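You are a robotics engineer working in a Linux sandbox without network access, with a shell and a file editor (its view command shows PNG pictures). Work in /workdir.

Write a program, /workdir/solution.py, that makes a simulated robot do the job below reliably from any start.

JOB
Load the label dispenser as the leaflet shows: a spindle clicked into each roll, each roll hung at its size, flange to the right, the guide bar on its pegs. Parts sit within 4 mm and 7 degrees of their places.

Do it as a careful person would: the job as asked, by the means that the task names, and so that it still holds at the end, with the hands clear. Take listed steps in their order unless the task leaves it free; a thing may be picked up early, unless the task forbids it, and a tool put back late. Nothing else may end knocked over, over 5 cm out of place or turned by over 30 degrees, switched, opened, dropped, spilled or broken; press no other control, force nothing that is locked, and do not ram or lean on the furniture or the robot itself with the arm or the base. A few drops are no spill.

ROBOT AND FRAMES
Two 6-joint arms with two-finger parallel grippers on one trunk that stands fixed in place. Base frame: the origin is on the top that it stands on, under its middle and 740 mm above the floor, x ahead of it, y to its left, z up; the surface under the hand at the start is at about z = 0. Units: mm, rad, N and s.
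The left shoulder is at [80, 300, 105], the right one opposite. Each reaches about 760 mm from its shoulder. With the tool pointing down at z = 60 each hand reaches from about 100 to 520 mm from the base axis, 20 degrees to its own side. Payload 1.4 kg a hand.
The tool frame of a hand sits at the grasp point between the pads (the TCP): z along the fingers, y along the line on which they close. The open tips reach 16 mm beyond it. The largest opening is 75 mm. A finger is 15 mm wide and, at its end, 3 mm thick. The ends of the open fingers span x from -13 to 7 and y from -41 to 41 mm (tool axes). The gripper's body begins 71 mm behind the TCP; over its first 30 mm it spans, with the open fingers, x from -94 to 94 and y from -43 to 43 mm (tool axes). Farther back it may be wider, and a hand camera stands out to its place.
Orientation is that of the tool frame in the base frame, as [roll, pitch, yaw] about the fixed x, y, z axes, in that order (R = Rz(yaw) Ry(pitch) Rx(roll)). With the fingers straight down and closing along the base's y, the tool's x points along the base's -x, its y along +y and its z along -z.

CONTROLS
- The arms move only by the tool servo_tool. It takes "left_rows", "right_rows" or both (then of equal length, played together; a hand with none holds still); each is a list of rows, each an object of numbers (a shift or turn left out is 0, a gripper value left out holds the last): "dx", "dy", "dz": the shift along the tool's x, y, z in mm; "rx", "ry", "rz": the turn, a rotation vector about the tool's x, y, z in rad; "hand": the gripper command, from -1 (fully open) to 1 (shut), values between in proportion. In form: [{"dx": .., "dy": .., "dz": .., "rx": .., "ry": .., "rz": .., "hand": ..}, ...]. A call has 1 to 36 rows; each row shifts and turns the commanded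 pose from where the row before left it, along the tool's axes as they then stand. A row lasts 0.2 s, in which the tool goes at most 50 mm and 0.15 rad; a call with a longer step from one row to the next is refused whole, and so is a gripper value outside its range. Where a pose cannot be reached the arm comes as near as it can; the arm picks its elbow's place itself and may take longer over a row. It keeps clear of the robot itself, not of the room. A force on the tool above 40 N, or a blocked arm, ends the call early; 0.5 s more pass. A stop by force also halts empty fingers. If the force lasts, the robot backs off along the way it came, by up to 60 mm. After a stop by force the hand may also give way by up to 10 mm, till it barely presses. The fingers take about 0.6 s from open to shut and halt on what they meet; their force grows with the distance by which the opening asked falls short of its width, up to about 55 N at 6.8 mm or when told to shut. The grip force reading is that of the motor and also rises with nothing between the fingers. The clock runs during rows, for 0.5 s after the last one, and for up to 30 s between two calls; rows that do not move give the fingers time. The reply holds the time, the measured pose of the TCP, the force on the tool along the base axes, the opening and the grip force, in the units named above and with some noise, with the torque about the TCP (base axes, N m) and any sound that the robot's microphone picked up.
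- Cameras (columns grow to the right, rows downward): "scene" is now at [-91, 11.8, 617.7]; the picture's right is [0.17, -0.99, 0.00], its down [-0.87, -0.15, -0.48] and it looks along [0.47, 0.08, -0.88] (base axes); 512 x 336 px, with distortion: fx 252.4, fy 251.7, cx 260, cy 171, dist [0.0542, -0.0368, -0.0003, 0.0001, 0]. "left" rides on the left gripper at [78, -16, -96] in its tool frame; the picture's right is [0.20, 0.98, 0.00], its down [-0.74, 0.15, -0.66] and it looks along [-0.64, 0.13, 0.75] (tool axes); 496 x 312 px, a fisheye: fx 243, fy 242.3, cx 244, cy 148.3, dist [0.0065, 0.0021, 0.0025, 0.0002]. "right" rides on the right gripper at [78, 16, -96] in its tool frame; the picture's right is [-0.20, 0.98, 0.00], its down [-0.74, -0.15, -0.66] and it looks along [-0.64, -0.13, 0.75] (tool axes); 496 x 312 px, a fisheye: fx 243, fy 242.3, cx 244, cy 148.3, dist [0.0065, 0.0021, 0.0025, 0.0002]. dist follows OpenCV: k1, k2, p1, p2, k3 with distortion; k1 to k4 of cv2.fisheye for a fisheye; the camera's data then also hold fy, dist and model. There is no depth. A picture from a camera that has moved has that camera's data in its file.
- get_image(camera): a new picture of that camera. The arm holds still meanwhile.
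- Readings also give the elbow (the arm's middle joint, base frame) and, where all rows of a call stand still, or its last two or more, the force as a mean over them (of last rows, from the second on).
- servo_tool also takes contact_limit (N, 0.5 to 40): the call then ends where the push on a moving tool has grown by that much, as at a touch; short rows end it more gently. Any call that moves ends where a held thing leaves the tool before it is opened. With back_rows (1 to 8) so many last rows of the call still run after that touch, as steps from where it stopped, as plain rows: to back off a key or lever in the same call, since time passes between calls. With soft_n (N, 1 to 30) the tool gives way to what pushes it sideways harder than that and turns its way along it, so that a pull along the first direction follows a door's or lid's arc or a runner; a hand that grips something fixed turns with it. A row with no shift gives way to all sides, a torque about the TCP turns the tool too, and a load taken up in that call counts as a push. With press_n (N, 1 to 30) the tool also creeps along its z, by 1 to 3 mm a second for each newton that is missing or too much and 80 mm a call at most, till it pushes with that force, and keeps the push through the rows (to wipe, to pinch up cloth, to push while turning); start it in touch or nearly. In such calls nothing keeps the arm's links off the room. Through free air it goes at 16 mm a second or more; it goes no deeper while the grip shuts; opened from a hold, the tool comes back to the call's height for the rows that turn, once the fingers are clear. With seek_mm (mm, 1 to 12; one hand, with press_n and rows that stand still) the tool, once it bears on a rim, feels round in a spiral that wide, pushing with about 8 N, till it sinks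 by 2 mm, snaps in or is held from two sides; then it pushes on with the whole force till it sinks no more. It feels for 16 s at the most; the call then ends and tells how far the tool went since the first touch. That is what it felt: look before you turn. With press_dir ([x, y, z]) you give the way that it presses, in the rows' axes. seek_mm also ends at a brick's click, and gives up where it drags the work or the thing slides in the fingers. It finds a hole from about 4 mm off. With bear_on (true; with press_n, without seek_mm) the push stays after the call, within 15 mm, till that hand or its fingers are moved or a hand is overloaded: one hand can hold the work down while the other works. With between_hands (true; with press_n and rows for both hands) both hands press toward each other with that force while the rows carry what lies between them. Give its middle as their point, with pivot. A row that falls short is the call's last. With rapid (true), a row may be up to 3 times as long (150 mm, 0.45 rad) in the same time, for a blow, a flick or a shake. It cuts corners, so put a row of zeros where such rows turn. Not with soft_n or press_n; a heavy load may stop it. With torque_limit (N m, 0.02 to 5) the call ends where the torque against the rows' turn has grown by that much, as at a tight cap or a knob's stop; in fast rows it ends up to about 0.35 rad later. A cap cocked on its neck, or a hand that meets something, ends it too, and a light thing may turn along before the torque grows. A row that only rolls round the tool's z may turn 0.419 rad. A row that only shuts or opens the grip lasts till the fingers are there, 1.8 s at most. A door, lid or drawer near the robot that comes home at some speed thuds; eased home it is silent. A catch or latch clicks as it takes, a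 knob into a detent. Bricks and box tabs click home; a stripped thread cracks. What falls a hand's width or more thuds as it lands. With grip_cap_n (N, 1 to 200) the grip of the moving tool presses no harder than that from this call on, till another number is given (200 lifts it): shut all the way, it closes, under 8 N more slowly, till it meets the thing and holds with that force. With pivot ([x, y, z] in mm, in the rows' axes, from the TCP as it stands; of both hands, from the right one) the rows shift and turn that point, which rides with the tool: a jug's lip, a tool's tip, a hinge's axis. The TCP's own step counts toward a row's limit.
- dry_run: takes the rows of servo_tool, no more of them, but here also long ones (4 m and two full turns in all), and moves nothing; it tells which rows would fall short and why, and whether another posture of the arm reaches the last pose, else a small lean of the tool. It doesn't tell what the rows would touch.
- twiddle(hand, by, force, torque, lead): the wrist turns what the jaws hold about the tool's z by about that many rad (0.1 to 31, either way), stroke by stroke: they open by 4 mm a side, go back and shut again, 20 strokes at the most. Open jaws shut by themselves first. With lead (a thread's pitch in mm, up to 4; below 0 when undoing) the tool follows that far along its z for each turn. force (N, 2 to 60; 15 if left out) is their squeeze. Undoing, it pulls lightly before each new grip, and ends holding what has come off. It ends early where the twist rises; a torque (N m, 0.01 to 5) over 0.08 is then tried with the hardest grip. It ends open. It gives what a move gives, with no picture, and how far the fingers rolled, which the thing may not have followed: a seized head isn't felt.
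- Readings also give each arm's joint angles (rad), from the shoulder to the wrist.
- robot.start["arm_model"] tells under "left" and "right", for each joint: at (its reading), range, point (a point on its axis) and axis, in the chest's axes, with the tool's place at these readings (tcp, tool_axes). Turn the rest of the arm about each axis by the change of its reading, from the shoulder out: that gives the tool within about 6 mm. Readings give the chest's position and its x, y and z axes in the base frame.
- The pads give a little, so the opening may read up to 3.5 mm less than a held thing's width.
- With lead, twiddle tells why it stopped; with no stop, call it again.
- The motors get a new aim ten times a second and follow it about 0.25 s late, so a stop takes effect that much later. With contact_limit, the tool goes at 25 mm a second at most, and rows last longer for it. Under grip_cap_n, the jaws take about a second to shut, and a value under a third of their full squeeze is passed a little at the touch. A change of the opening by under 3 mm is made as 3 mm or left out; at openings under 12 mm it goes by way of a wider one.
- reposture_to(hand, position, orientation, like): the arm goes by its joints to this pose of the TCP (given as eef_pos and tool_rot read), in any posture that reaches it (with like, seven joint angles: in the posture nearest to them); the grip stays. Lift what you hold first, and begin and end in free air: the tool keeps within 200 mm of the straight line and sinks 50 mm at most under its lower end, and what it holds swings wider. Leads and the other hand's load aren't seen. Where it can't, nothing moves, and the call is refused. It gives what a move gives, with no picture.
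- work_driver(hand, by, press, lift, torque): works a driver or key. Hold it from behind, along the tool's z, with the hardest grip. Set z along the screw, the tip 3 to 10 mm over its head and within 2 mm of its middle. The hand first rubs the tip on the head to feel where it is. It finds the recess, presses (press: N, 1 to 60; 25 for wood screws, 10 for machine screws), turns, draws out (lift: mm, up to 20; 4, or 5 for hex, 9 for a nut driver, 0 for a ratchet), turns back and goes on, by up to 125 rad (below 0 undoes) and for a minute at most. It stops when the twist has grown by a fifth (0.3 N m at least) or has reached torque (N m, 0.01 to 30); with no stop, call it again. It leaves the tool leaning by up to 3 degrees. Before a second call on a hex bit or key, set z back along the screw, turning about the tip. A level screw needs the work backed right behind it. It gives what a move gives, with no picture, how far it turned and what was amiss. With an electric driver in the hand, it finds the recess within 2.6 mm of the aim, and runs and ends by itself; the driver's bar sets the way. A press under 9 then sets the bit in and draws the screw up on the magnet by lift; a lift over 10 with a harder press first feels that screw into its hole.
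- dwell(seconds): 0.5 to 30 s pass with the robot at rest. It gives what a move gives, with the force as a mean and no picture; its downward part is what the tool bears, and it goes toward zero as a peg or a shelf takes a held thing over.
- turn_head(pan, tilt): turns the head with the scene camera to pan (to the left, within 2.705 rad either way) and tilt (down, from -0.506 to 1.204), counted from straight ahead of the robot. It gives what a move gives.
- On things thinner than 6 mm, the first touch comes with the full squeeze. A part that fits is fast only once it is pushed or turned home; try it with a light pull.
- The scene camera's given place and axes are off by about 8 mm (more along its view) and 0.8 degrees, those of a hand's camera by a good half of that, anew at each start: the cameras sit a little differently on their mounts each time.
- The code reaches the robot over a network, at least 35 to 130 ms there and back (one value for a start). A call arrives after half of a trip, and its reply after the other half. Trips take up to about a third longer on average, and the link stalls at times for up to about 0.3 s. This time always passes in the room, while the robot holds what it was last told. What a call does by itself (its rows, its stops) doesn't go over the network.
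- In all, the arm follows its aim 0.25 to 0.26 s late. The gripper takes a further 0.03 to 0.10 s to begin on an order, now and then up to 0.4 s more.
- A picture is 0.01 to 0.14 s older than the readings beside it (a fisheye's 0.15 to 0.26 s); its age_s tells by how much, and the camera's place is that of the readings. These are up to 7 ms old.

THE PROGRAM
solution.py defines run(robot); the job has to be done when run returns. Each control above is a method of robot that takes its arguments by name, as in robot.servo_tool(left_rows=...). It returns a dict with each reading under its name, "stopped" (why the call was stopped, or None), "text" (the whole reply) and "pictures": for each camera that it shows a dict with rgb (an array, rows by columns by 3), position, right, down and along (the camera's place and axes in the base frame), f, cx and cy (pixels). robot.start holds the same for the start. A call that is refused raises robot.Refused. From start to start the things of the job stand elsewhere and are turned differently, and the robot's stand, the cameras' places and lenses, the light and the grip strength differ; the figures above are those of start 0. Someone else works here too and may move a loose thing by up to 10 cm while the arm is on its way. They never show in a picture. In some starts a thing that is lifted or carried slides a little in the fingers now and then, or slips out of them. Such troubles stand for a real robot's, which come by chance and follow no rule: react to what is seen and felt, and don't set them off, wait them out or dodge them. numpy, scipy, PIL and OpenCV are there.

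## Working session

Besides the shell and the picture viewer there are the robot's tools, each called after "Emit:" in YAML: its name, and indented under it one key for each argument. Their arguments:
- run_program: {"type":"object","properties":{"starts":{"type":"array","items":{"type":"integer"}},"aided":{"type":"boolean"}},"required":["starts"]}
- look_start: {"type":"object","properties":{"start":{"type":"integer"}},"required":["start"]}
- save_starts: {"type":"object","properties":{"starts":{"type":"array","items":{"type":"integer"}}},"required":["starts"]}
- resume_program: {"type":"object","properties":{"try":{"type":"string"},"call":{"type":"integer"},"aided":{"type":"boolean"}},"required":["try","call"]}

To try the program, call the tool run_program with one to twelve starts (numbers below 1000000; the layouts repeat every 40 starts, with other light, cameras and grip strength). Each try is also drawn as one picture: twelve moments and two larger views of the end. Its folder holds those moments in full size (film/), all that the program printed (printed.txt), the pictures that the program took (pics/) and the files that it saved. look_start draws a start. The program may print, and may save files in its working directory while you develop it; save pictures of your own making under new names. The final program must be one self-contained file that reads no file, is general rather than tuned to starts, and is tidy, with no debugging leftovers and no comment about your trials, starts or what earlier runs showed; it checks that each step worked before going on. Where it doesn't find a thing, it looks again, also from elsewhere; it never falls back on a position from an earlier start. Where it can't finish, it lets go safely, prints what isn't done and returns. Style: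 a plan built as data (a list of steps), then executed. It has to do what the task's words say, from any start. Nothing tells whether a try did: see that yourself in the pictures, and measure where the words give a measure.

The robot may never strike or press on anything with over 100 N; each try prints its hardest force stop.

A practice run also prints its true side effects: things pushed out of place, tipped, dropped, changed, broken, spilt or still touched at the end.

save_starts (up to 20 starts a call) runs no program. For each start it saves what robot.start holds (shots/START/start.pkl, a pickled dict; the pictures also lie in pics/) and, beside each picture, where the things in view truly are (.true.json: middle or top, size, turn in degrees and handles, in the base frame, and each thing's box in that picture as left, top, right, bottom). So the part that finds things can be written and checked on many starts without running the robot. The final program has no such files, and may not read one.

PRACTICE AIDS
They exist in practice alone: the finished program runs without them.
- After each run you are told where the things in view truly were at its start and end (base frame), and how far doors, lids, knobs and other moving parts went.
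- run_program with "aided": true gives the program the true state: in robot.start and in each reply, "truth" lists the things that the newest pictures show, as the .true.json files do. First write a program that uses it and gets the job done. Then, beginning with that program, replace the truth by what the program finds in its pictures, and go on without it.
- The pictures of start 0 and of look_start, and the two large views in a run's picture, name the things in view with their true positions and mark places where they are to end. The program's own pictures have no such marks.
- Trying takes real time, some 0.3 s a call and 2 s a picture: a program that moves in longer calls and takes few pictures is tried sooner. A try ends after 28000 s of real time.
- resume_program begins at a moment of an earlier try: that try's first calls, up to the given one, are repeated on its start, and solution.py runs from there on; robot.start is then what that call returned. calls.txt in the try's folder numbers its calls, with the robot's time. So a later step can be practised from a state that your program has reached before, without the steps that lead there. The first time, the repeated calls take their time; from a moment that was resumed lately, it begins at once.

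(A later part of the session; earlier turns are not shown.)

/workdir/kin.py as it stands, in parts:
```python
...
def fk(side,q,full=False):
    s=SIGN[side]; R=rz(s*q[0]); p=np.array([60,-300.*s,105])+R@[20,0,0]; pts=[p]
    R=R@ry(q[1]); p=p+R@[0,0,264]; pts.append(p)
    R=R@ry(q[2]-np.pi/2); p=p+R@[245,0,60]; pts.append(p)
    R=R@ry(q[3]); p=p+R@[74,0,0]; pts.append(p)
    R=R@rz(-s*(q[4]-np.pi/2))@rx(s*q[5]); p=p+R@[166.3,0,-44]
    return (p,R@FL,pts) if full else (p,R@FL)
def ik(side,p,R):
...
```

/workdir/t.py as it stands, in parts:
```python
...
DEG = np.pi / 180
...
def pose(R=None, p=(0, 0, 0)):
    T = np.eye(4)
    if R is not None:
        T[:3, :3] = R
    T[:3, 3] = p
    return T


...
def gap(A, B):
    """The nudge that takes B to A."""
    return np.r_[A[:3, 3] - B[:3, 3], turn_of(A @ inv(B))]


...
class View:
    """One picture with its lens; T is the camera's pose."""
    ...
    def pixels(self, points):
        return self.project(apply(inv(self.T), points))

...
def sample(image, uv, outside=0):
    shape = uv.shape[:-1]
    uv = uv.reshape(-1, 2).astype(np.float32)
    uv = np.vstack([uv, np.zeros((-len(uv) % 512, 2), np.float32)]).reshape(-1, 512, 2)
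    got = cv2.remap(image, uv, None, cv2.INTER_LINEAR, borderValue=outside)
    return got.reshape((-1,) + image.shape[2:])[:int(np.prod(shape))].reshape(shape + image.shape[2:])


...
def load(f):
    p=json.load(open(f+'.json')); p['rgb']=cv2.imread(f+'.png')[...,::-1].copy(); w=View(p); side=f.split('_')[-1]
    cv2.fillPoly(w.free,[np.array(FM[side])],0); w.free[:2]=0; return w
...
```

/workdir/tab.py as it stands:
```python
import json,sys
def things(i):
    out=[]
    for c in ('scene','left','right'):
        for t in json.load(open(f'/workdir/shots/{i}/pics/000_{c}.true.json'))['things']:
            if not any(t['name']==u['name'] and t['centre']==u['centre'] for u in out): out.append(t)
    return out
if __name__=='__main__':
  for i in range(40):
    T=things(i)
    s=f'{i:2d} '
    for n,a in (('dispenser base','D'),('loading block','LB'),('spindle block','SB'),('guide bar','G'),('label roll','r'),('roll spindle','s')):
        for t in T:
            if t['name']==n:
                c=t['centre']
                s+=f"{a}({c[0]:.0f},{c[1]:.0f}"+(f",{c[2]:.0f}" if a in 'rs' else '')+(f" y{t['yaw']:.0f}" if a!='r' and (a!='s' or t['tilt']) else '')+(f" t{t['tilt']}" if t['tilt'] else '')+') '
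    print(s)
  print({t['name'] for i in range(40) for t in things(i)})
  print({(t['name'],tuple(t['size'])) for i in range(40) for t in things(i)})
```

```bash
cd /workdir && python3 tab.py; ls start0/pics pics; cat mont.py zoom.py
```

```text
 0 D(290,24 y-86) LB(257,266 y-78) SB(310,-150 y-90) G(156,67 y112) r(257,266,28) r(432,170,10) r(179,250,28) s(299,-214,15 y105 t67) s(429,-271,15 y-68 t67) s(427,-34,15 y-33 t67) 
 1 D(366,94 y-107) LB(310,305 y-90) SB(303,-129 y-104) G(181,119 y-67) r(367,401,10) r(386,287,28) r(249,349,23 t32) s(225,-110,28) s(303,-129,28) s(381,-148,28) 
 2 D(317,125 y-88) LB(294,346 y-89) G(139,126 y-118) r(347,437,10) r(373,295,20 t23) r(265,435,10) s(133,-78,28) s(212,-67,28) s(392,-63,15 y-49 t67) 
 3 D(332,-29 y-94) LB(235,199 y-85) SB(263,-247 y-90) G(172,-63 y106) r(204,304,10) r(286,243,25 t40) r(128,196,28) s(183,-247,28) s(263,-247,28) s(343,-247,28) 
 4 D(298,47 y-91) LB(320,277 y-96) SB(280,-153 y-95) G(148,17 y-100) r(320,277,28) r(409,148,10) r(240,310,28) s(176,-224,15 y152 t67) s(280,-153,28) s(413,13,15 y-175 t67) 
 5 D(245,-35 y-90) LB(273,243 y-88) SB(260,-200 y-90) G(94,59 y99) r(273,243,28) r(374,67,10) r(157,269,24 t34) s(316,-269,15 y21 t67) s(260,-200,28) s(340,-200,28) 
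 6 D(273,57 y-88) LB(267,301 y-94) SB(310,-150 y-90) G(153,52 y-76) r(337,319,28) r(416,167,10) r(244,313,28) s(201,-235,15 y-80 t67) s(368,-226,15 y4 t67) s(398,41,15 y147 t67) 
 7 D(319,30 y-80) LB(258,258 y-86) SB(229,-168 y-79) G(169,33 y-105) r(251,353,10) r(280,244,28) r(178,252,28) s(151,-183,28) s(229,-168,28) s(308,-153,28) 
 8 D(299,48 y-89) LB(341,247 y-92) SB(276,-166 y-99) G(137,51 y-54) r(353,331,10) r(426,222,28) r(246,274,28) s(197,-153,28) s(276,-166,28) s(430,-28,15 y-36 t67) 
 9 D(382,24 y101) LB(311,245 y-87) SB(293,-166 y-87) G(140,57 y-67) r(275,220,28) r(413,210,25 t39) r(239,324,10) s(245,-4,15 y84 t67) s(293,-166,28) s(372,-162,28) 
10 D(308,-78 y-90) LB(244,197 y-75) SB(310,-250 y-90) G(191,-27 y-84) r(244,197,28) r(371,171,19 t21) r(142,160,28) s(264,-362,15 y-93 t67) s(361,-353,15 y-109 t67) s(472,-316,15 y19 t67) 
11 D(274,23 y-96) LB(300,281 y-91) SB(306,-148 y-91) G(107,63 y91) r(363,322,24 t34) r(405,218,10) r(210,329,22 t29) s(226,-147,28) s(379,-245,15 y-178 t67) s(386,-149,28) 
12 D(294,-43 y-89) LB(302,149 y-88) SB(303,-269 y-94) G(170,-44 y-71) r(311,209,19 t20) r(429,234,10) r(222,238,10) s(223,-263,28) s(303,-269,28) s(388,-41,15 y148 t67) 
13 D(288,50 y-90) LB(319,296 y-105) SB(231,-118 y-91) G(110,94 y-111) r(319,296,28) r(404,168,10) r(240,298,28) s(151,-117,28) s(378,-233,15 y-77 t67) s(407,-113,15 y10 t67) 
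14 D(276,-80 y-94) LB(245,136 y-85) SB(276,-278 y-89) G(139,-58 y-112) r(211,113,28) r(387,241,10) r(253,236,10) s(196,-279,28) s(276,-278,28) s(418,-54,15 y28 t67) 
15 D(280,38 y-93) LB(313,248 y-93) SB(225,-180 y-75) G(130,6 y-89) r(296,340,10) r(356,225,28) r(220,227,28) s(147,-200,28) s(225,-180,28) s(421,-3,15 y-28 t67) 
16 D(288,-50 y-90) LB(276,148 y-91) SB(301,-260 y-97) G(113,-51 y85) r(331,136,28) r(384,236,10) r(216,243,10) s(222,-250,28) s(301,-260,28) s(416,-158,15 y-4 t67) 
17 D(288,-67 y-96) LB(317,152 y-76) SB(245,-240 y-92) G(142,-60 y-97) r(335,115,25 t39) r(416,155,28) r(229,176,23 t30) s(165,-237,28) s(245,-240,28) s(415,-63,15 y-19 t67) 
18 D(338,-23 y180) LB(339,165 y-106) SB(316,-161 y-73) G(156,65 y-84) r(314,354,10) r(409,348,10) r(254,235,24 t33) s(240,-185,28) s(316,-161,28) s(393,-138,28) 
19 D(281,40 y-94) LB(257,287 y-122) SB(331,-144 y-90) G(168,-40 y-80) r(290,252,28) r(404,113,10) r(189,329,28) s(153,-242,15 y-86 t67) s(236,-222,15 y-161 t67) s(411,-143,28) 
20 D(286,40 y-85) LB(248,284 y-78) SB(258,-148 y-89) G(175,50 y-96) r(327,296,28) r(407,123,10) r(160,308,24 t35) s(229,-252,15 y180 t67) s(258,-148,28) s(348,-207,15 y77 t67) 
21 D(312,43 y-125) LB(238,288 y-101) SB(310,-150 y-90) G(142,93 y-82) r(238,288,28) r(316,273,28) r(159,302,28) s(130,-210,15 y-159 t67) s(235,-229,15 y-133 t67) s(368,-257,15 y174 t67) 
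22 D(295,47 y-92) LB(303,265 y-94) SB(326,-151 y-89) G(122,13 y100) r(312,222,24 t34) r(416,203,20 t23) r(223,270,28) s(246,-152,28) s(412,-238,15 y-103 t67) s(418,-79,15 y-132 t67) 
23 D(285,68 y-95) LB(319,301 y-115) SB(311,-124 y-91) G(146,45 y-85) r(319,301,28) r(440,276,23 t32) r(253,356,28) s(231,-122,28) s(274,-249,15 y-54 t67) s(346,-236,15 y-125 t67) 
24 D(278,69 y-90) LB(297,294 y-90) SB(276,-141 y-89) G(139,119 y85) r(289,338,23 t31) r(390,223,10) r(217,295,28) s(196,-142,28) s(205,-208,15 y-24 t67) s(275,-241,15 y-79 t67) 
25 D(272,62 y-89) LB(305,253 y-83) SB(286,-111 y-91) G(174,62 y-93) r(305,253,28) r(371,323,10) r(204,266,28) s(371,-219,15 y53 t67) s(286,-111,28) s(398,-26,15 y22 t67) 
26 D(318,-24 y-87) LB(310,155 y-90) SB(240,-237 y-113) G(142,35 y84) r(337,239,10) r(444,235,10) r(250,236,10) s(166,-205,28) s(240,-237,28) s(313,-268,28) 
27 D(324,-52 y-89) LB(245,127 y-88) SB(246,-271 y-73) G(153,-49 y-99) r(245,127,28) r(370,197,10) r(140,184,10) s(169,-294,28) s(246,-271,28) s(438,-171,15 y52 t67) 
28 D(358,-40 y-68) LB(236,193 y-99) SB(296,-243 y-96) G(102,-88 y88) r(236,193,28) r(340,181,28) r(198,56,10) s(305,-324,15 y70 t67) s(296,-243,28) s(429,-329,15 y-176 t67) 
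29 D(295,23 y-87) LB(244,252 y-80) SB(257,-179 y-76) G(153,30 y-87) r(225,258,28) r(366,273,24 t35) r(248,354,10) s(180,-199,28) s(257,-179,28) s(424,-117,15 y59 t67) 
30 D(283,31 y-85) LB(305,247 y-89) G(162,30 y-84) r(343,205,24 t33) r(404,310,19 t19) r(292,352,10) s(99,-144,28) s(178,-156,28) s(404,-26,15 y147 t67) 
31 D(284,-31 y-93) LB(305,150 y-88) SB(244,-288 y-119) G(178,-67 y-91) r(311,246,10) r(454,229,10) r(201,206,19 t20) s(174,-248,28) s(244,-288,28) s(420,-200,15 y2 t67) 
32 D(296,22 y-88) LB(325,291 y-97) SB(310,-150 y-90) G(179,34 y90) r(362,288,28) r(425,135,10) r(171,249,10) s(134,-203,15 y163 t67) s(324,-216,15 y47 t67) s(522,-236,15 y-44 t67) 
33 D(288,-50 y-90) LB(201,168 y-74) SB(310,-250 y-90) G(136,-48 y63) r(201,168,28) r(399,48,10) r(116,123,28) s(230,-250,28) s(222,-335,15 y65 t67) s(391,-316,15 y129 t67) 
34 D(268,139 y-92) LB(302,379 y-80) G(137,56 y91) r(302,379,28) r(393,368,28) r(223,365,28) s(88,-78,15 y-110 t67) s(253,-138,15 y-102 t67) s(373,20,15 y145 t67) 
35 D(320,40 y88) LB(260,255 y-90) SB(231,-193 y-91) G(147,99 y132) r(285,343,10) r(413,315,10) r(146,221,23 t32) s(151,-192,28) s(180,-59,15 y77 t67) s(311,-194,28) 
36 D(301,-76 y-107) LB(249,202 y-71) SB(293,-299 y-92) G(167,-58 y98) r(267,226,28) r(420,235,10) r(145,207,25 t40) s(213,-297,28) s(293,-299,28) s(373,-302,28) 
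37 D(254,-45 y-89) LB(310,155 y-90) SB(287,-245 y-81) G(139,-12 y-100) r(297,219,10) r(430,72,10) r(217,228,10) s(208,-258,28) s(287,-245,28) s(366,-232,28) 
38 D(288,-50 y-90) LB(371,183 y-97) SB(310,-250 y-90) G(117,-21 y88) r(319,171,28) r(396,30,10) r(124,123,16 t13) s(154,-302,15 y64 t67) s(255,-337,15 y-163 t67) s(404,-363,15 y153 t67) 
39 D(288,50 y-90) LB(310,255 y-90) SB(336,-193 y-73) G(147,63 y-114) r(278,335,10) r(401,286,28) r(218,227,28) s(260,-216,28) s(336,-193,28) s(416,-62,15 y18 t67) 
{'label roll', 'guide bar', 'cone dish', 'spindle block', 'dispenser base', 'label dispenser leaflet', 'thread stand leaflet', 'roll spindle', 'cone holder', 'loading block'}
{('cone dish', (58.0, 58.0, 11.0)), ('loading block', (66.0, 230.0, 18.0)), ('label roll', (56.0, 55.0, 20.0)), ('thread stand leaflet', (420.0, 193.0, 265.0)), ('cone holder', (35.0, 33.0, 42.0)), ('label dispenser leaflet', (420.0, 193.0, 265.0)), ('guide bar', (236.0, 14.0, 12.0)), ('roll spindle', (40.0, 40.0, 51.0)), ('dispenser base', (250.0, 115.0, 63.0)), ('spindle block', (44.0, 230.0, 18.0))}
pics:

start0/pics:
000_left.json
000_left.png
000_right.json
000_right.png
000_scene.json
000_scene.png
import sys,cv2,numpy as np
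def mont(files,dst,cols=2,s=1.5):
    ims=[]
    for f in files:
        im=cv2.imread(f); im=cv2.resize(im,None,fx=s,fy=s,interpolation=cv2.INTER_CUBIC)
        cv2.putText(im,f.split('/')[-1],(5,18),0,.55,(0,255,255),2); ims.append(im)
    h=max(i.shape[0] for i in ims); w=max(i.shape[1] for i in ims)
    ims=[cv2.copyMakeBorder(i,0,h-i.shape[0],0,w-i.shape[1],0) for i in ims]
    while len(ims)%cols: ims.append(np.zeros_like(ims[0]))
    cv2.imwrite(dst,np.vstack([np.hstack(ims[i:i+cols]) for i in range(0,len(ims),cols)]))
if __name__=='__main__':
    mont(sys.argv[4:],sys.argv[1],int(sys.argv[2]),float(sys.argv[3]))
import sys,cv2,numpy as np
def zoom(im,box,s,grid=20):
    z=cv2.resize(im[box[1]:box[3],box[0]:box[2]],None,fx=s,fy=s,interpolation=cv2.INTER_CUBIC)
    for x in range((box[0]//grid+1)*grid,box[2],grid):
        u=int((x-box[0]+.5)*s); cv2.line(z,(u,0),(u,8),(0,255,255),1); cv2.putText(z,str(x),(u-12,20),0,.4,(0,255,255),1)
    for y in range((box[1]//grid+1)*grid,box[3],grid):
        u=int((y-box[1]+.5)*s); cv2.line(z,(0,u),(8,u),(0,255,255),1); cv2.putText(z,str(y),(10,u+4),0,.4,(0,255,255),1)
    return z
if __name__=='__main__':
    a=sys.argv; cv2.imwrite(a[2],zoom(cv2.imread(a[1]),[int(x) for x in a[4:8]],int(a[3])))
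```

View /workdir/start0/pics/000_scene.png

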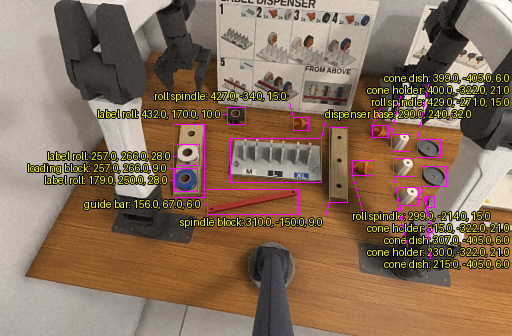

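View /workdir/v/a.png

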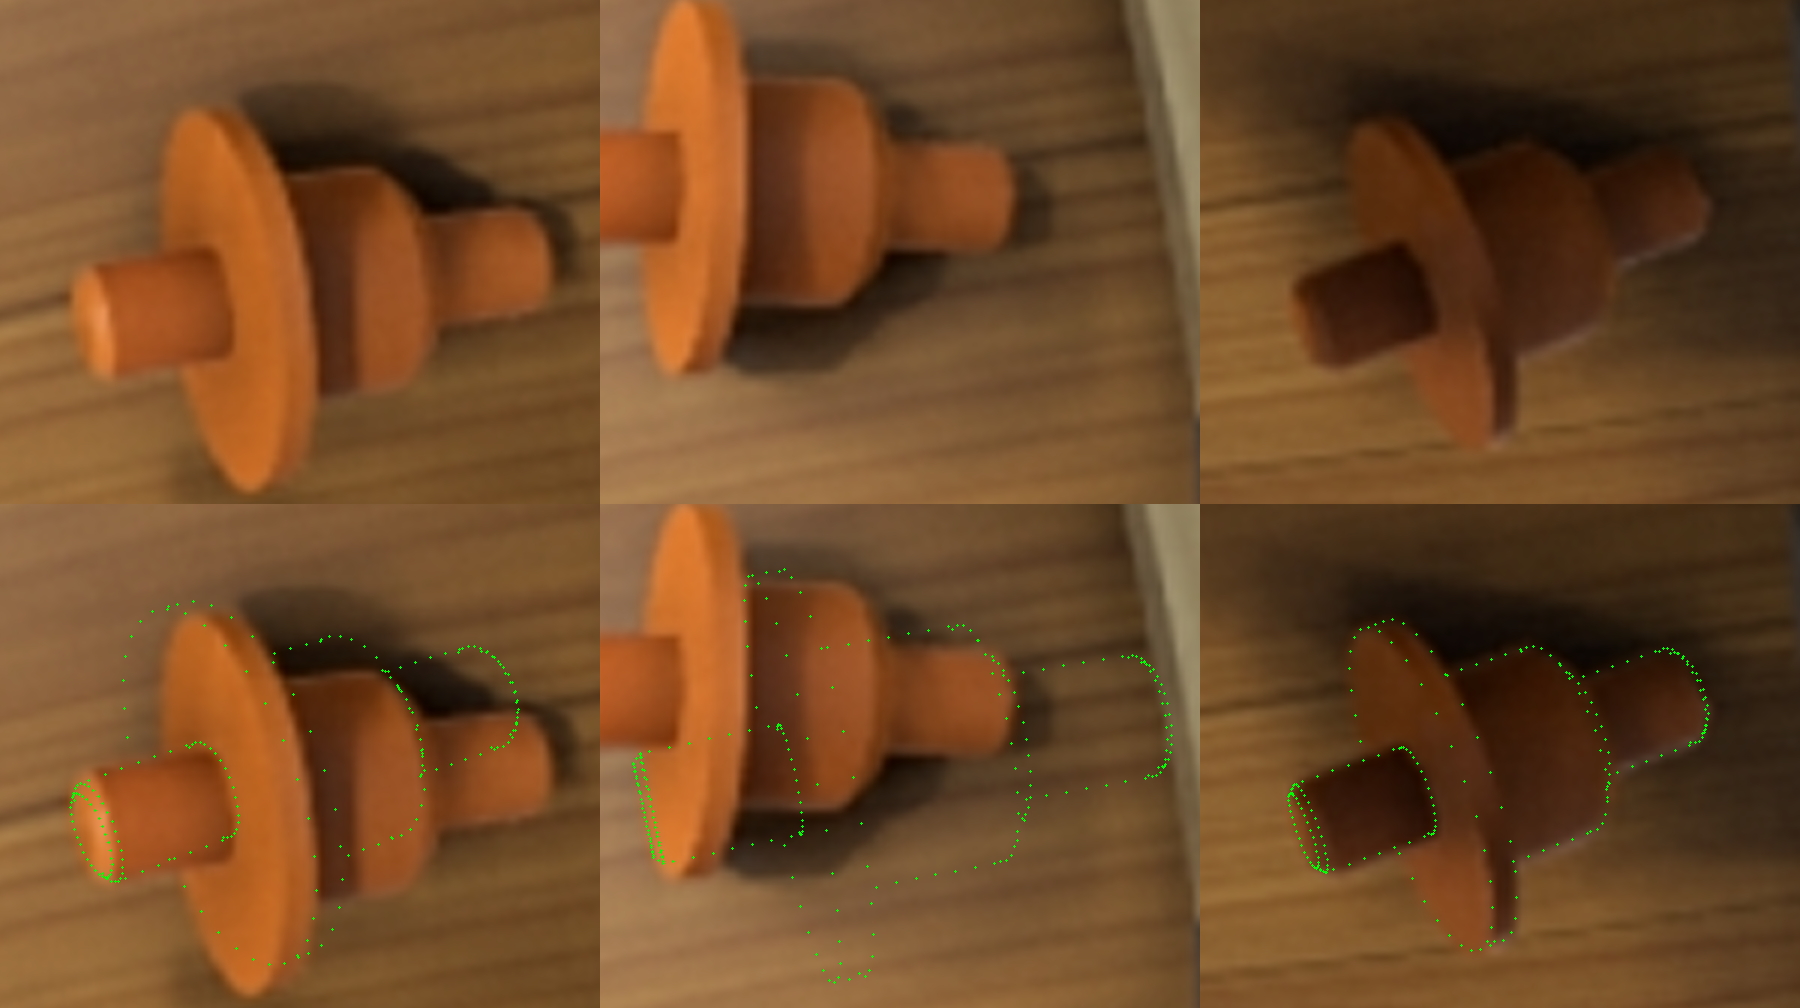

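```bash
cd /workdir && ls runs/004_start0/pics/*.png runs/006_start0/pics/*.png | xargs -n1 basename | tr '\n' ' '; python3 - <<'E'
import pickle,cv2,numpy as np
log=pickle.load(open('runs/006_start0/log.pkl','rb'))
print(type(log),len(log),log[0].keys() if isinstance(log[0],dict) else None)
E
cat e3.py
```

```text
000_left.png 000_right.png 000_scene.png 006_right.png 009_right.png 011_right.png 015_right.png 017_right.png 019_right.png 023_left.png 025_left.png 029_left.png 031_left.png 034_left.png 000_left.png 000_right.png 000_scene.png 008_scene.png 015_left.png 017_left.png 019_left.png 022_left.png 024_left.png 029_right.png 031_right.png 033_right.png 036_right.png 038_right.png 046_left.png 047_scene.png 050_left.png 051_scene.png 055_left.png 056_scene.png 060_left.png 061_scene.png 064_left.png 065_scene.png 067_left.png 068_scene.png 071_left.png 072_scene.png 074_left.png 075_scene.png 079_left.png 080_scene.png 082_left.png 083_scene.png <class 'list'> 31 dict_keys(['pic', 'cam', 'tag', 'read'])
def jmove(robot,a,p,R,hand=None):
    side=a.side
    q0=ik(side,a.cp,a.cR); q1=ik(side,p,R); m=int(np.abs(q1-q0).max()/.07)+3
    rows=[]
    for i in range(m):
        pp,RR=fk(side,q0+(q1-q0)*(i+1)/m); rows+=a.rows(pp,RR,45,.145,hand); a.cp,a.cR=pp,RR
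    rows+=[{}]
    for i in range(0,len(rows),36): a.take(robot.servo_tool(**{side+'_rows':rows[i:i+36]}))
    print(side,'err',a.p-a.cp,np.degrees(Rot.from_matrix(a.R@a.cR.T).as_rotvec()),a.last['stopped'],round(margin(side,p,R),2))
def run(robot):
    log=[]; t0=time.time()
    A={s:Arm(robot,s) for s in ('left','right')}; L,R=A['left'],A['right']; st={}
    def snap(cam,tag):
        r=robot.get_image(camera=cam); log.append(dict(pic=r['pictures'][cam],cam=cam,tag=tag,read={k:v for k,v in st['a'].last.items() if k not in('pictures','truth')}))
    def mv(a,p,Rm,hand=None): jmove(robot,a,np.array(p,float),Rm,hand); st['a']=a
    def grip(a,h): a.take(robot.servo_tool(**{a.side+'_rows':[{'hand':h},{},{}]})); st['a']=a
    for a in (L,R): mv(a,[300,-300*SIGN[a.side],200],Ry(-20)@DOWN)
    for a in (L,R):
        s=-SIGN[a.side]; mv(a,[190,s*520,180],Rz(s*60)@Ry(-10)@DOWN)
    robot.turn_head(pan=0,tilt=1.05); snap('scene','park')
    for a in (L,R): mv(a,[300,-300*SIGN[a.side],220],Ry(-20)@DOWN)
    for a in (L,R):
        mv(a,[330,-250*SIGN[a.side],380],Ry(-100)@DOWN)
        for h in (-1,-.5,0,.5,1):
            grip(a,h); snap(a.side,'finger')
        grip(a,-1)
    mv(L,[300,190,380],Rz(-90)@Ry(-95)@DOWN)
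    robot.turn_head(pan=0,tilt=.75)
    for yaw,pitch,roll,h in ((0,-90,0,-1),(0,-90,90,-1),(0,-90,-90,-1),(0,-90,45,-1),(0,-90,-45,-1),(40,-90,0,-1),(40,-90,90,-1),(0,-90,90,1),(0,-90,-90,1),(0,-90,0,1)):
        mv(R,[370,-20,270],Rz(yaw)@Ry(pitch)@Rz(roll)@DOWN,h); snap('left','shape'); snap('scene','shape')
    pickle.dump(log,open('log.pkl','wb'))
    # stiction
    mv(L,[300,300,220],Ry(-20)@DOWN)
    mv(R,[300,-200,150],Ry(-10)@DOWN)
    for ax in range(3):
        for d in (1,1,1,1,1,-1,-1,-1,-1,-1,-1,-1,-1):
            p=R.cp.copy(); p[ax]+=d; R.go(p,R.cR)
    print('real',time.time()-t0)
```

```bash
cd /workdir && P=runs/004_start0/pics; python3 mont.py v/a.png 3 1.25 $P/015_right.png $P/017_right.png $P/019_right.png $P/023_left.png $P/025_left.png $P/029_left.png $P/031_left.png $P/034_left.png runs/006_start0/pics/008_scene.png; python3 zoom.py runs/006_start0/pics/008_scene.png v/b.png 6 170 0 340 120
```

```text
(no output)
```

View /workdir/v/a.png

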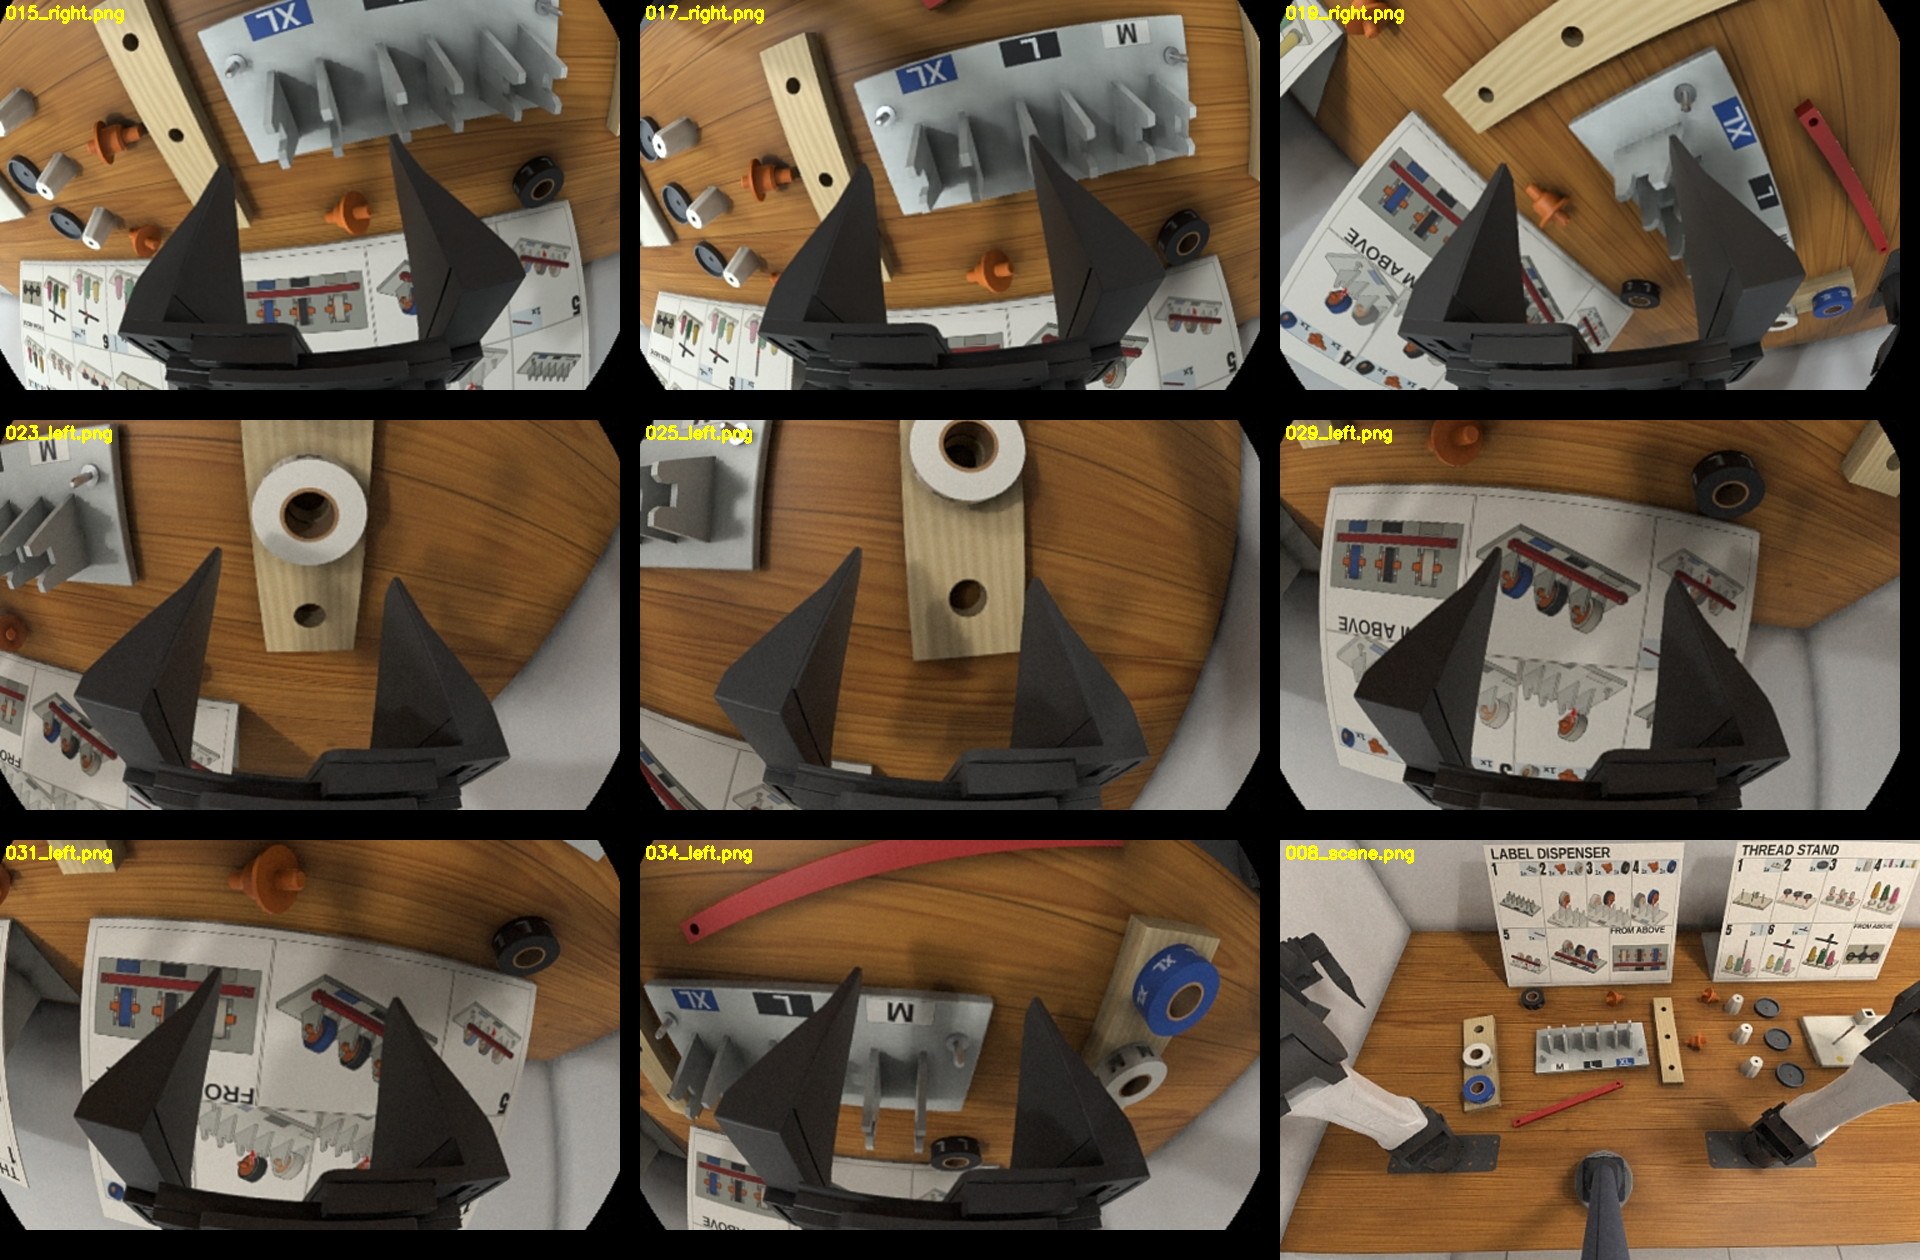

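View /workdir/v/b.png

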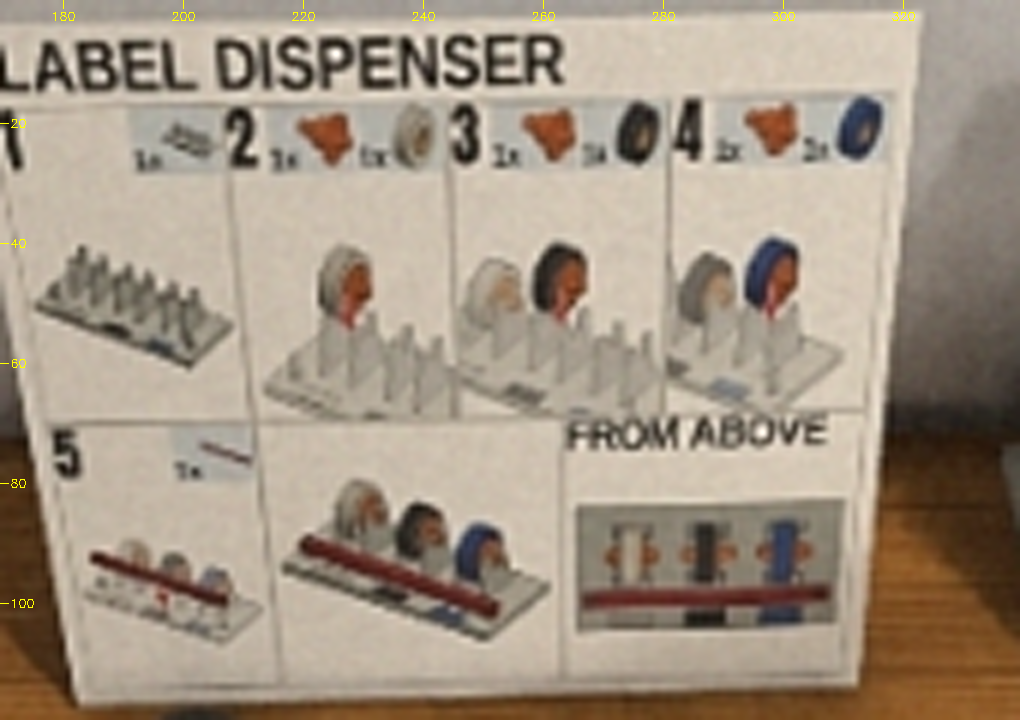

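```bash
cd /workdir
cat > dev.py <<'E'
import pickle,json,os,sys,glob,time
np.set_printoptions(precision=2, suppress=True, linewidth=170)
def start(i): return pickle.load(open(f'/workdir/shots/{i}/start.pkl','rb'))
def truth(i,cam='scene'): return json.load(open(f'/workdir/shots/{i}/pics/000_{cam}.true.json'))['things']
def picture(f):
    f=f[:-4] if f.endswith('.png') else f
    p=json.load(open(f+'.json')); p['rgb']=cv2.imread(f+'.png')[...,::-1].copy(); return p
E
cat > x.py <<'E'
import collections
S=collections.defaultdict(list)
for i in range(40):
    w=View(start(i)['pictures']['scene']); T=truth(i)
    g=np.array([[x,y,0] for x in range(0,420,10) for y in range(-250,250,10)],float)
    desk=np.median(sample(w.smooth,w.pixels(g)),0)
    S['desk'].append(desk)
    for t in T:
        l,tp,r,b=[int(x) for x in t['box']]; c=w.smooth[max(tp,0):b+1,max(l,0):r+1].reshape(-1,3)
        if len(c)<30: continue
        L=np.log(c+8); c1=L[:,0]-L[:,1]; c2=L[:,1]-L[:,2]; n=t['name']
        if n=='roll spindle': S[n].append(np.median(c[c1>np.percentile(c1,75)],0))
        if n=='guide bar': S[n].append(np.median(c[c1>np.percentile(c1,88)],0))
        if n=='dispenser base': S[n].append(np.median(c[(L[:,2]>np.percentile(L[:,2],60))],0))
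        if n=='spindle block': S[n].append(np.median(c[(L[:,1]>np.percentile(L[:,1],70))],0))
        if n=='label roll' and (c1+c2).min()<-.5: S['blue'].append(np.median(c[c1+c2<np.percentile(c1+c2,20)],0))
for k,v in S.items():
    v=np.array(v); L=np.log(v+8); f=np.c_[L[:,0]-L[:,1],L[:,1]-L[:,2],L[:,1]]
    print(k,len(v),np.median(v,0),'pct',np.percentile(f,[2,50,98],axis=0).T.round(2).tolist())
for i in range(0,40,4):
    s=start(i); o=[]
    for c in ('scene','left','right'):
        a=s['pictures'][c]['rgb'].reshape(-1,3).astype(float); L=np.log(a+8); m=(a.min(1)>120)&(np.abs(L[:,0]-L[:,2])<.35); d=(L[:,0]-L[:,2]>.6)
        f=np.c_[L[:,0]-L[:,1],L[:,1]-L[:,2],L[:,1]]
        o+=[np.median(f[m],0)[:2],np.median(f[d],0)]
    print(i,*o)
print(truth(0)[0])
E
cat src/a_geom.py src/b_vision.py dev.py x.py > t.py; python3 t.py; python3 mont.py v/a.png 4 0.95 $(for i in 1 3 9 11 14 18 21 26 30 33 35 38; do echo shots/$i/pics/000_scene.png; done)
```

```text
Traceback (most recent call last):
  File "/workdir/t.py", line 229, in <module>
    l,tp,r,b=[int(x) for x in t['box']]; c=w.smooth[max(tp,0):b+1,max(l,0):r+1].reshape(-1,3)
                              ~^^^^^^^
KeyError: 'box'
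```

View /workdir/v/a.png

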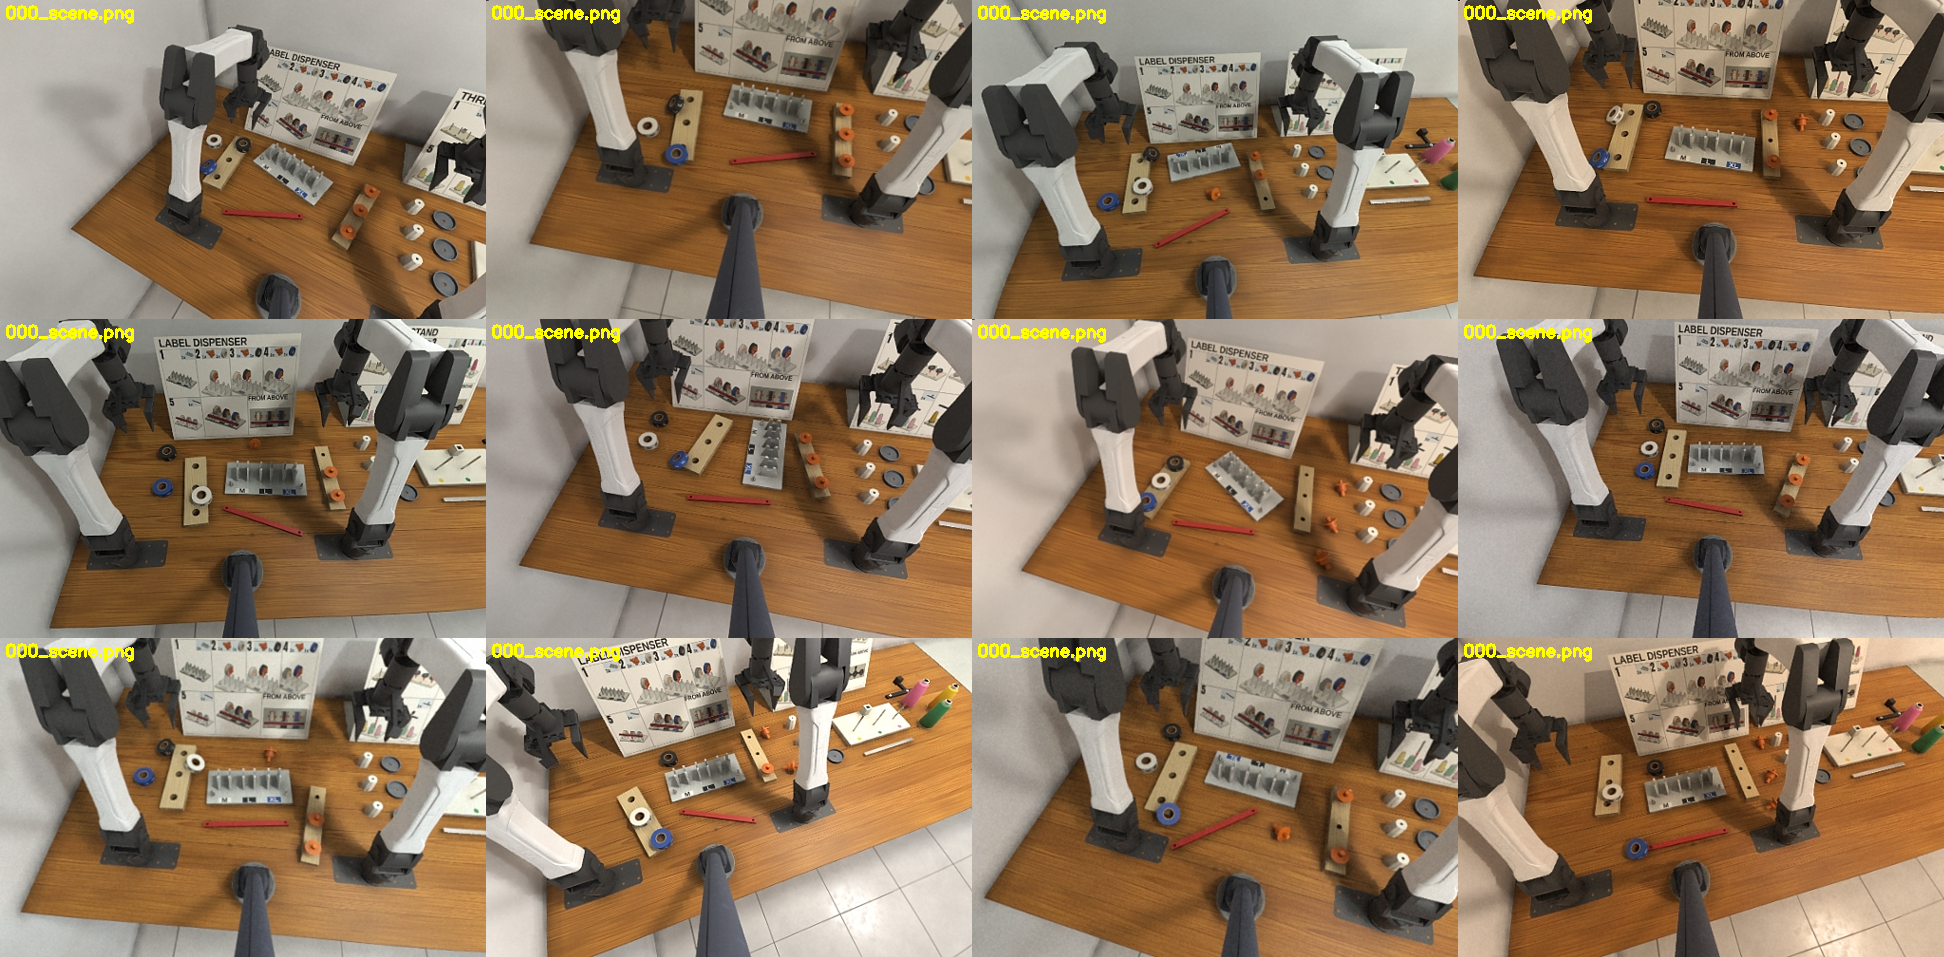

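```bash
cd /workdir && python3 - <<'E'
import json
print(json.load(open('/workdir/shots/0/pics/000_scene.true.json'))['things'][0])
E
sed -i "s/t\['box'\]/[v for k,v in t.items() if 'box' in k][0]/" x.py; cat src/a_geom.py src/b_vision.py dev.py x.py > t.py; python3 t.py 2>&1 | tail -22
cat > y.py <<'E'
exec(open('kin.py').read())
log=pickle.load(open('runs/005_start0/log.pkl','rb'))
print(log[0]['read']['text'])
for side in ('left','right'):
    A=[];B=[]
    for l in log:
        if l['side']!=side: continue
        r=l['read']; R=Rotation.from_euler('xyz',r[side+'_tool_rot']).as_matrix(); q=ik(side,r[side+'_eef_pos'],R); qc=ik(side,l['cp'],l['cR'])
        T=pose(R,r[side+'_eef_pos']); J=np.array([gap(pose(*fk(side,q+d)[::-1]),pose(*fk(side,q)[::-1]))/1e-4 for d in np.eye(6)*1e-4]).T
        tau=J.T@np.r_[np.array(r[side+'_force'])/1000,r[side+'_ft_torque']]
        A.append(qc-q);B.append(tau)
    A=np.array(A);B=np.array(B)
    print(np.c_[A/DEG,B][:16])
    print([np.polyfit(A[:,j],B[:,j],1).round(2).tolist() for j in range(6)])
E
cat src/a_geom.py dev.py y.py > t.py; python3 t.py
```

```text
{'name': 'dispenser base', 'centre': [290.0, 24.0, 32.0], 'size': [250.0, 115.0, 63.0], 'yaw': -86.0, 'tilt': 0, 'foot_top_z': [0.0, 63.0], 'box': [230, 138, 321, 182]}
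Traceback (most recent call last):
  File "/workdir/t.py", line 229, in <module>
    l,tp,r,b=[int(x) for x in [v for k,v in t.items() if 'box' in k][0]]; c=w.smooth[max(tp,0):b+1,max(l,0):r+1].reshape(-1,3)
                              ~~~~~~~~~~~~~~~~~~~~~~~~~~~~~~~~~~~~~~^^^
IndexError: list index out of range
time_s: 6.9
left_eef_pos: [272.5, 13.4, 154.5]
left_tool_rot: [-3.032, -0.113, -2.295]
left_force: [-4.3, 3.6, -3.0]
left_ft_torque: [0.0, -0.08, 0.0]
left_width: 75.0
left_finger_force: 0.0
left_joint angles: [0.759, 0.195, 0.0, 1.522, 1.309, 1.463, 1.618]
left_elbow: [112.2, 251.0, 363.9]
right_eef_pos: [397.6, -295.0, 124.1]
right_tool_rot: [3.133, -0.016, -3.141]
right_force: [0.5, 0.2, 0.1]
right_ft_torque: [0.02, -0.06, 0.05]
right_width: 75.0
right_finger_force: 0.1
right_joint angles: [0.009, 0.445, 0.0, 1.285, 1.426, 1.56, 0.009]
right_elbow: [194.1, -299.0, 342.9]
left joints allow a turn about the tool's z of: [3.84, -0.349]
chest position: [0.2, 0.2, 104.8]
chest axes: [[1.0, 0.0, 0.0], [0.0, 1.0, 0.0], [0.0, 0.0, 1.0]]
head pan, tilt: [0.169, 1.072]
[[ 0.21  0.24 -0.32  0.01 -0.39  0.25  0.47  0.66  1.95  1.33  0.14 -0.27]
 [ 0.42  0.66 -0.44 -0.21  0.61 -0.41 -0.    0.34  1.13  0.88 -0.07 -0.06]
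 [-0.24 -0.36  0.19 -0.28 -0.57 -0.5  -0.09 -0.27 -1.49 -1.17 -0.01  0.13]
 [ 0.25 -0.63  0.5  -0.58  0.64 -0.84  0.24 -0.11 -0.64 -0.45 -0.09  0.02]
 [-0.2  -0.42  0.23 -0.24 -0.36 -0.38 -0.07 -0.45 -1.72 -1.18  0.04 -0.24]
 [ 0.24 -0.41  0.34 -0.55  0.55  0.59  0.07 -0.23 -1.06 -0.69  0.09 -0.2 ]
 [-0.21  0.55 -0.73  0.48 -0.46  0.42  0.46  0.4   1.15  0.59  0.09 -0.07]
 [ 0.33  1.11 -1.37  0.82  0.5   0.09 -0.14  0.96  1.9   1.04  0.1  -0.04]
 [ 0.52 -0.83  0.75 -0.64  0.84  0.72 -0.32 -0.53 -1.44 -0.85  0.14  0.08]
 [-0.01 -0.44  0.37 -0.38  0.22  0.21 -0.31 -0.52 -1.69 -1.03  0.17  0.17]
 [ 0.17  0.36 -0.54  0.07  0.43 -0.02 -0.18  0.47  0.64  0.25 -0.08 -0.03]
 [-0.33  0.62 -0.8   0.38 -0.7  -0.52  0.74  0.42  1.15  0.66 -0.1  -0.07]
 [ 0.3  -0.64  0.55 -0.57  0.52 -0.3   0.03 -0.54 -1.5  -0.83 -0.06  0.  ]
 [-0.26  0.68 -0.61  0.44 -0.71  0.34  0.97  0.4   1.52  1.04  0.05 -0.18]
 [ 0.3  -0.63  0.52 -0.53  0.43  0.39 -0.56 -0.47 -1.37 -0.82  0.13  0.11]
 [ 0.32  0.31 -0.34  0.21  0.62 -0.32 -0.07  0.95  1.92  1.14 -0.2   0.18]]
[[-23.79, 0.21], [50.8, 0.19], [-135.92, -0.1], [80.56, 0.4], [-2.47, 0.04], [-2.4, 0.02]]
[[ 0.24  0.75 -0.82  0.47 -0.33 -0.5  -0.67 -0.12  0.43  0.53  0.27  0.14]
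 [ 0.15 -0.54  0.32 -0.31  0.21  0.23 -0.25 -0.41 -1.25 -0.81  0.13 -0.04]
 [ 0.28 -0.38  0.55 -0.43  0.58 -0.41  0.03 -0.35 -1.17 -0.69  0.13 -0.16]
 [-0.35  0.86 -1.1   1.05 -0.92 -0.64  0.34  0.86  2.02  1.43 -0.    0.26]
 [ 0.26 -0.43  0.18 -0.05  0.86  0.47  0.66 -0.34 -1.65 -1.14  0.03 -0.28]
 [-0.28  0.81 -1.07  0.77 -0.51  0.45 -0.04  0.67  1.72  1.22 -0.16  0.16]
 [-0.16 -0.85  0.35 -0.23 -0.38  0.61 -0.36 -0.84 -1.59 -0.82 -0.18  0.22]
 [-0.32 -0.73  0.61 -0.35 -0.66 -0.43 -0.17 -0.24 -1.25 -0.85  0.04  0.02]
 [ 0.21  0.62 -0.53  0.28  0.6  -0.64 -0.84  0.41  1.49  0.89 -0.09  0.13]
 [-0.14 -0.55  0.54 -0.41 -0.39 -0.28  0.18 -0.43 -1.35 -0.82 -0.05 -0.09]
 [ 0.26  0.7  -0.93  0.8   0.42 -0.35  0.05  0.58  1.6   1.09 -0.08  0.25]
 [ 0.18  0.37 -0.38  0.08  0.56  0.58  0.03  0.11  0.56  0.48 -0.01 -0.09]
 [-0.27  0.45 -0.34  0.3  -0.45 -0.44  0.13  0.19  0.55  0.4  -0.    0.09]
 [ 0.2   0.4  -0.39  0.23  0.65  0.42 -0.32  1.48  3.12  2.24  0.31 -0.46]
 [ 0.3  -0.57  0.27 -0.11  0.65  0.49  0.16 -0.55 -1.74 -1.29  0.02  0.19]
 [-0.13  0.41 -0.34  0.2  -0.28 -0.32 -0.2   1.    2.44  1.72 -0.02 -0.27]]
[[-10.4, -0.04], [45.33, 0.12], [-103.51, -0.09], [82.38, 0.01], [1.3, 0.01], [-10.45, 0.01]]
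```

```bash
cd /workdir && sed -i "s/    for t in T:/    for t in [t for t in T if 'box' in t]:/" x.py; cat src/a_geom.py src/b_vision.py dev.py x.py > t.py; python3 t.py 2>&1 | tail -22
cat > y.py <<'E'
ims=[]
for f in ('runs/004_start0/pics/011_right','runs/004_start0/pics/034_left','shots/21/pics/000_scene','shots/38/pics/000_scene'):
    p=picture(f); a=cv2.GaussianBlur(p['rgb'].astype(np.float32),(0,0),.7)[:312,:496]; L=np.log(a+8)
    c1=L[...,0]-L[...,1]; c2=L[...,1]-L[...,2]
    row=[p['rgb'][:312,:496,::-1]]+[cv2.applyColorMap(np.clip(x*255,0,255).astype(np.uint8),cv2.COLORMAP_TURBO) for x in ((c1+.1)/1.1,(c2+.1)/1.1,(c1-.5*c2+.2)/.8)]
    ims.append(np.hstack(row))
cv2.imwrite('v/a.png',np.vstack(ims))
E
cat src/a_geom.py src/b_vision.py dev.py y.py > t.py; python3 t.py
```

```text
desk 40 [130.42  85.71  42.7 ] pct [[0.34, 0.39, 0.46], [0.53, 0.6, 0.7], [4.33, 4.54, 4.72]]
dispenser base 40 [152.01 142.94 132.01] pct [[-0.01, 0.03, 0.1], [-0.0, 0.08, 0.16], [4.77, 5.02, 5.23]]
blue 39 [ 48.33  64.23 108.8 ] pct [[-0.33, -0.28, -0.19], [-0.55, -0.47, -0.39], [4.14, 4.28, 4.6]]
guide bar 40 [150.16  50.88  42.12] pct [[0.91, 1.0, 1.09], [0.08, 0.16, 0.28], [3.82, 4.08, 4.29]]
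roll spindle 120 [130.1   63.67  26.35] pct [[0.55, 0.65, 0.78], [0.56, 0.74, 1.13], [3.83, 4.27, 4.88]]
spindle block 37 [162.01 128.51  86.27] pct [[0.12, 0.23, 0.41], [0.27, 0.36, 0.63], [4.59, 4.92, 5.28]]
0 [0.05 0.06] [0.4  0.61 4.58] [0.03 0.06] [0.38 0.62 4.41] [-0.01  0.04] [0.34 0.58 4.54]
4 [0. 0.] [0.35 0.56 4.67] [0.04 0.04] [0.39 0.6  4.51] [-0.02  0.01] [0.33 0.55 4.78]
8 [0.06 0.1 ] [0.42 0.66 4.45] [0.05 0.12] [0.4  0.67 4.37] [0.06 0.13] [0.42 0.7  4.45]
12 [0.07 0.05] [0.42 0.6  4.56] [0.09 0.09] [0.45 0.67 4.42] [0.05 0.07] [0.4  0.61 4.6 ]
16 [0.08 0.13] [0.44 0.69 4.41] [0.06 0.13] [0.39 0.69 4.57] [0.06 0.14] [0.42 0.69 4.42]
20 [0.06 0.07] [0.41 0.6  4.74] [0.01 0.04] [0.37 0.6  4.6 ] [0.01 0.09] [0.36 0.64 4.65]
24 [0.1  0.09] [0.45 0.65 4.48] [0.1  0.11] [0.45 0.65 4.43] [0.09 0.12] [0.45 0.67 4.45]
28 [0.03 0.05] [0.37 0.6  4.7 ] [0.01 0.05] [0.36 0.63 4.6 ] [0.04 0.03] [0.39 0.55 4.81]
32 [ 0.   -0.01] [0.34 0.54 4.67] [0.03 0.06] [0.39 0.62 4.41] [0.05 0.08] [0.4  0.62 4.75]
36 [0.06 0.08] [0.42 0.64 4.52] [0.07 0.08] [0.43 0.69 4.23] [0.09 0.13] [0.44 0.65 4.62]
{'name': 'dispenser base', 'centre': [290.0, 24.0, 32.0], 'size': [250.0, 115.0, 63.0], 'yaw': -86.0, 'tilt': 0, 'foot_top_z': [0.0, 63.0], 'box': [230, 138, 321, 182]}
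```

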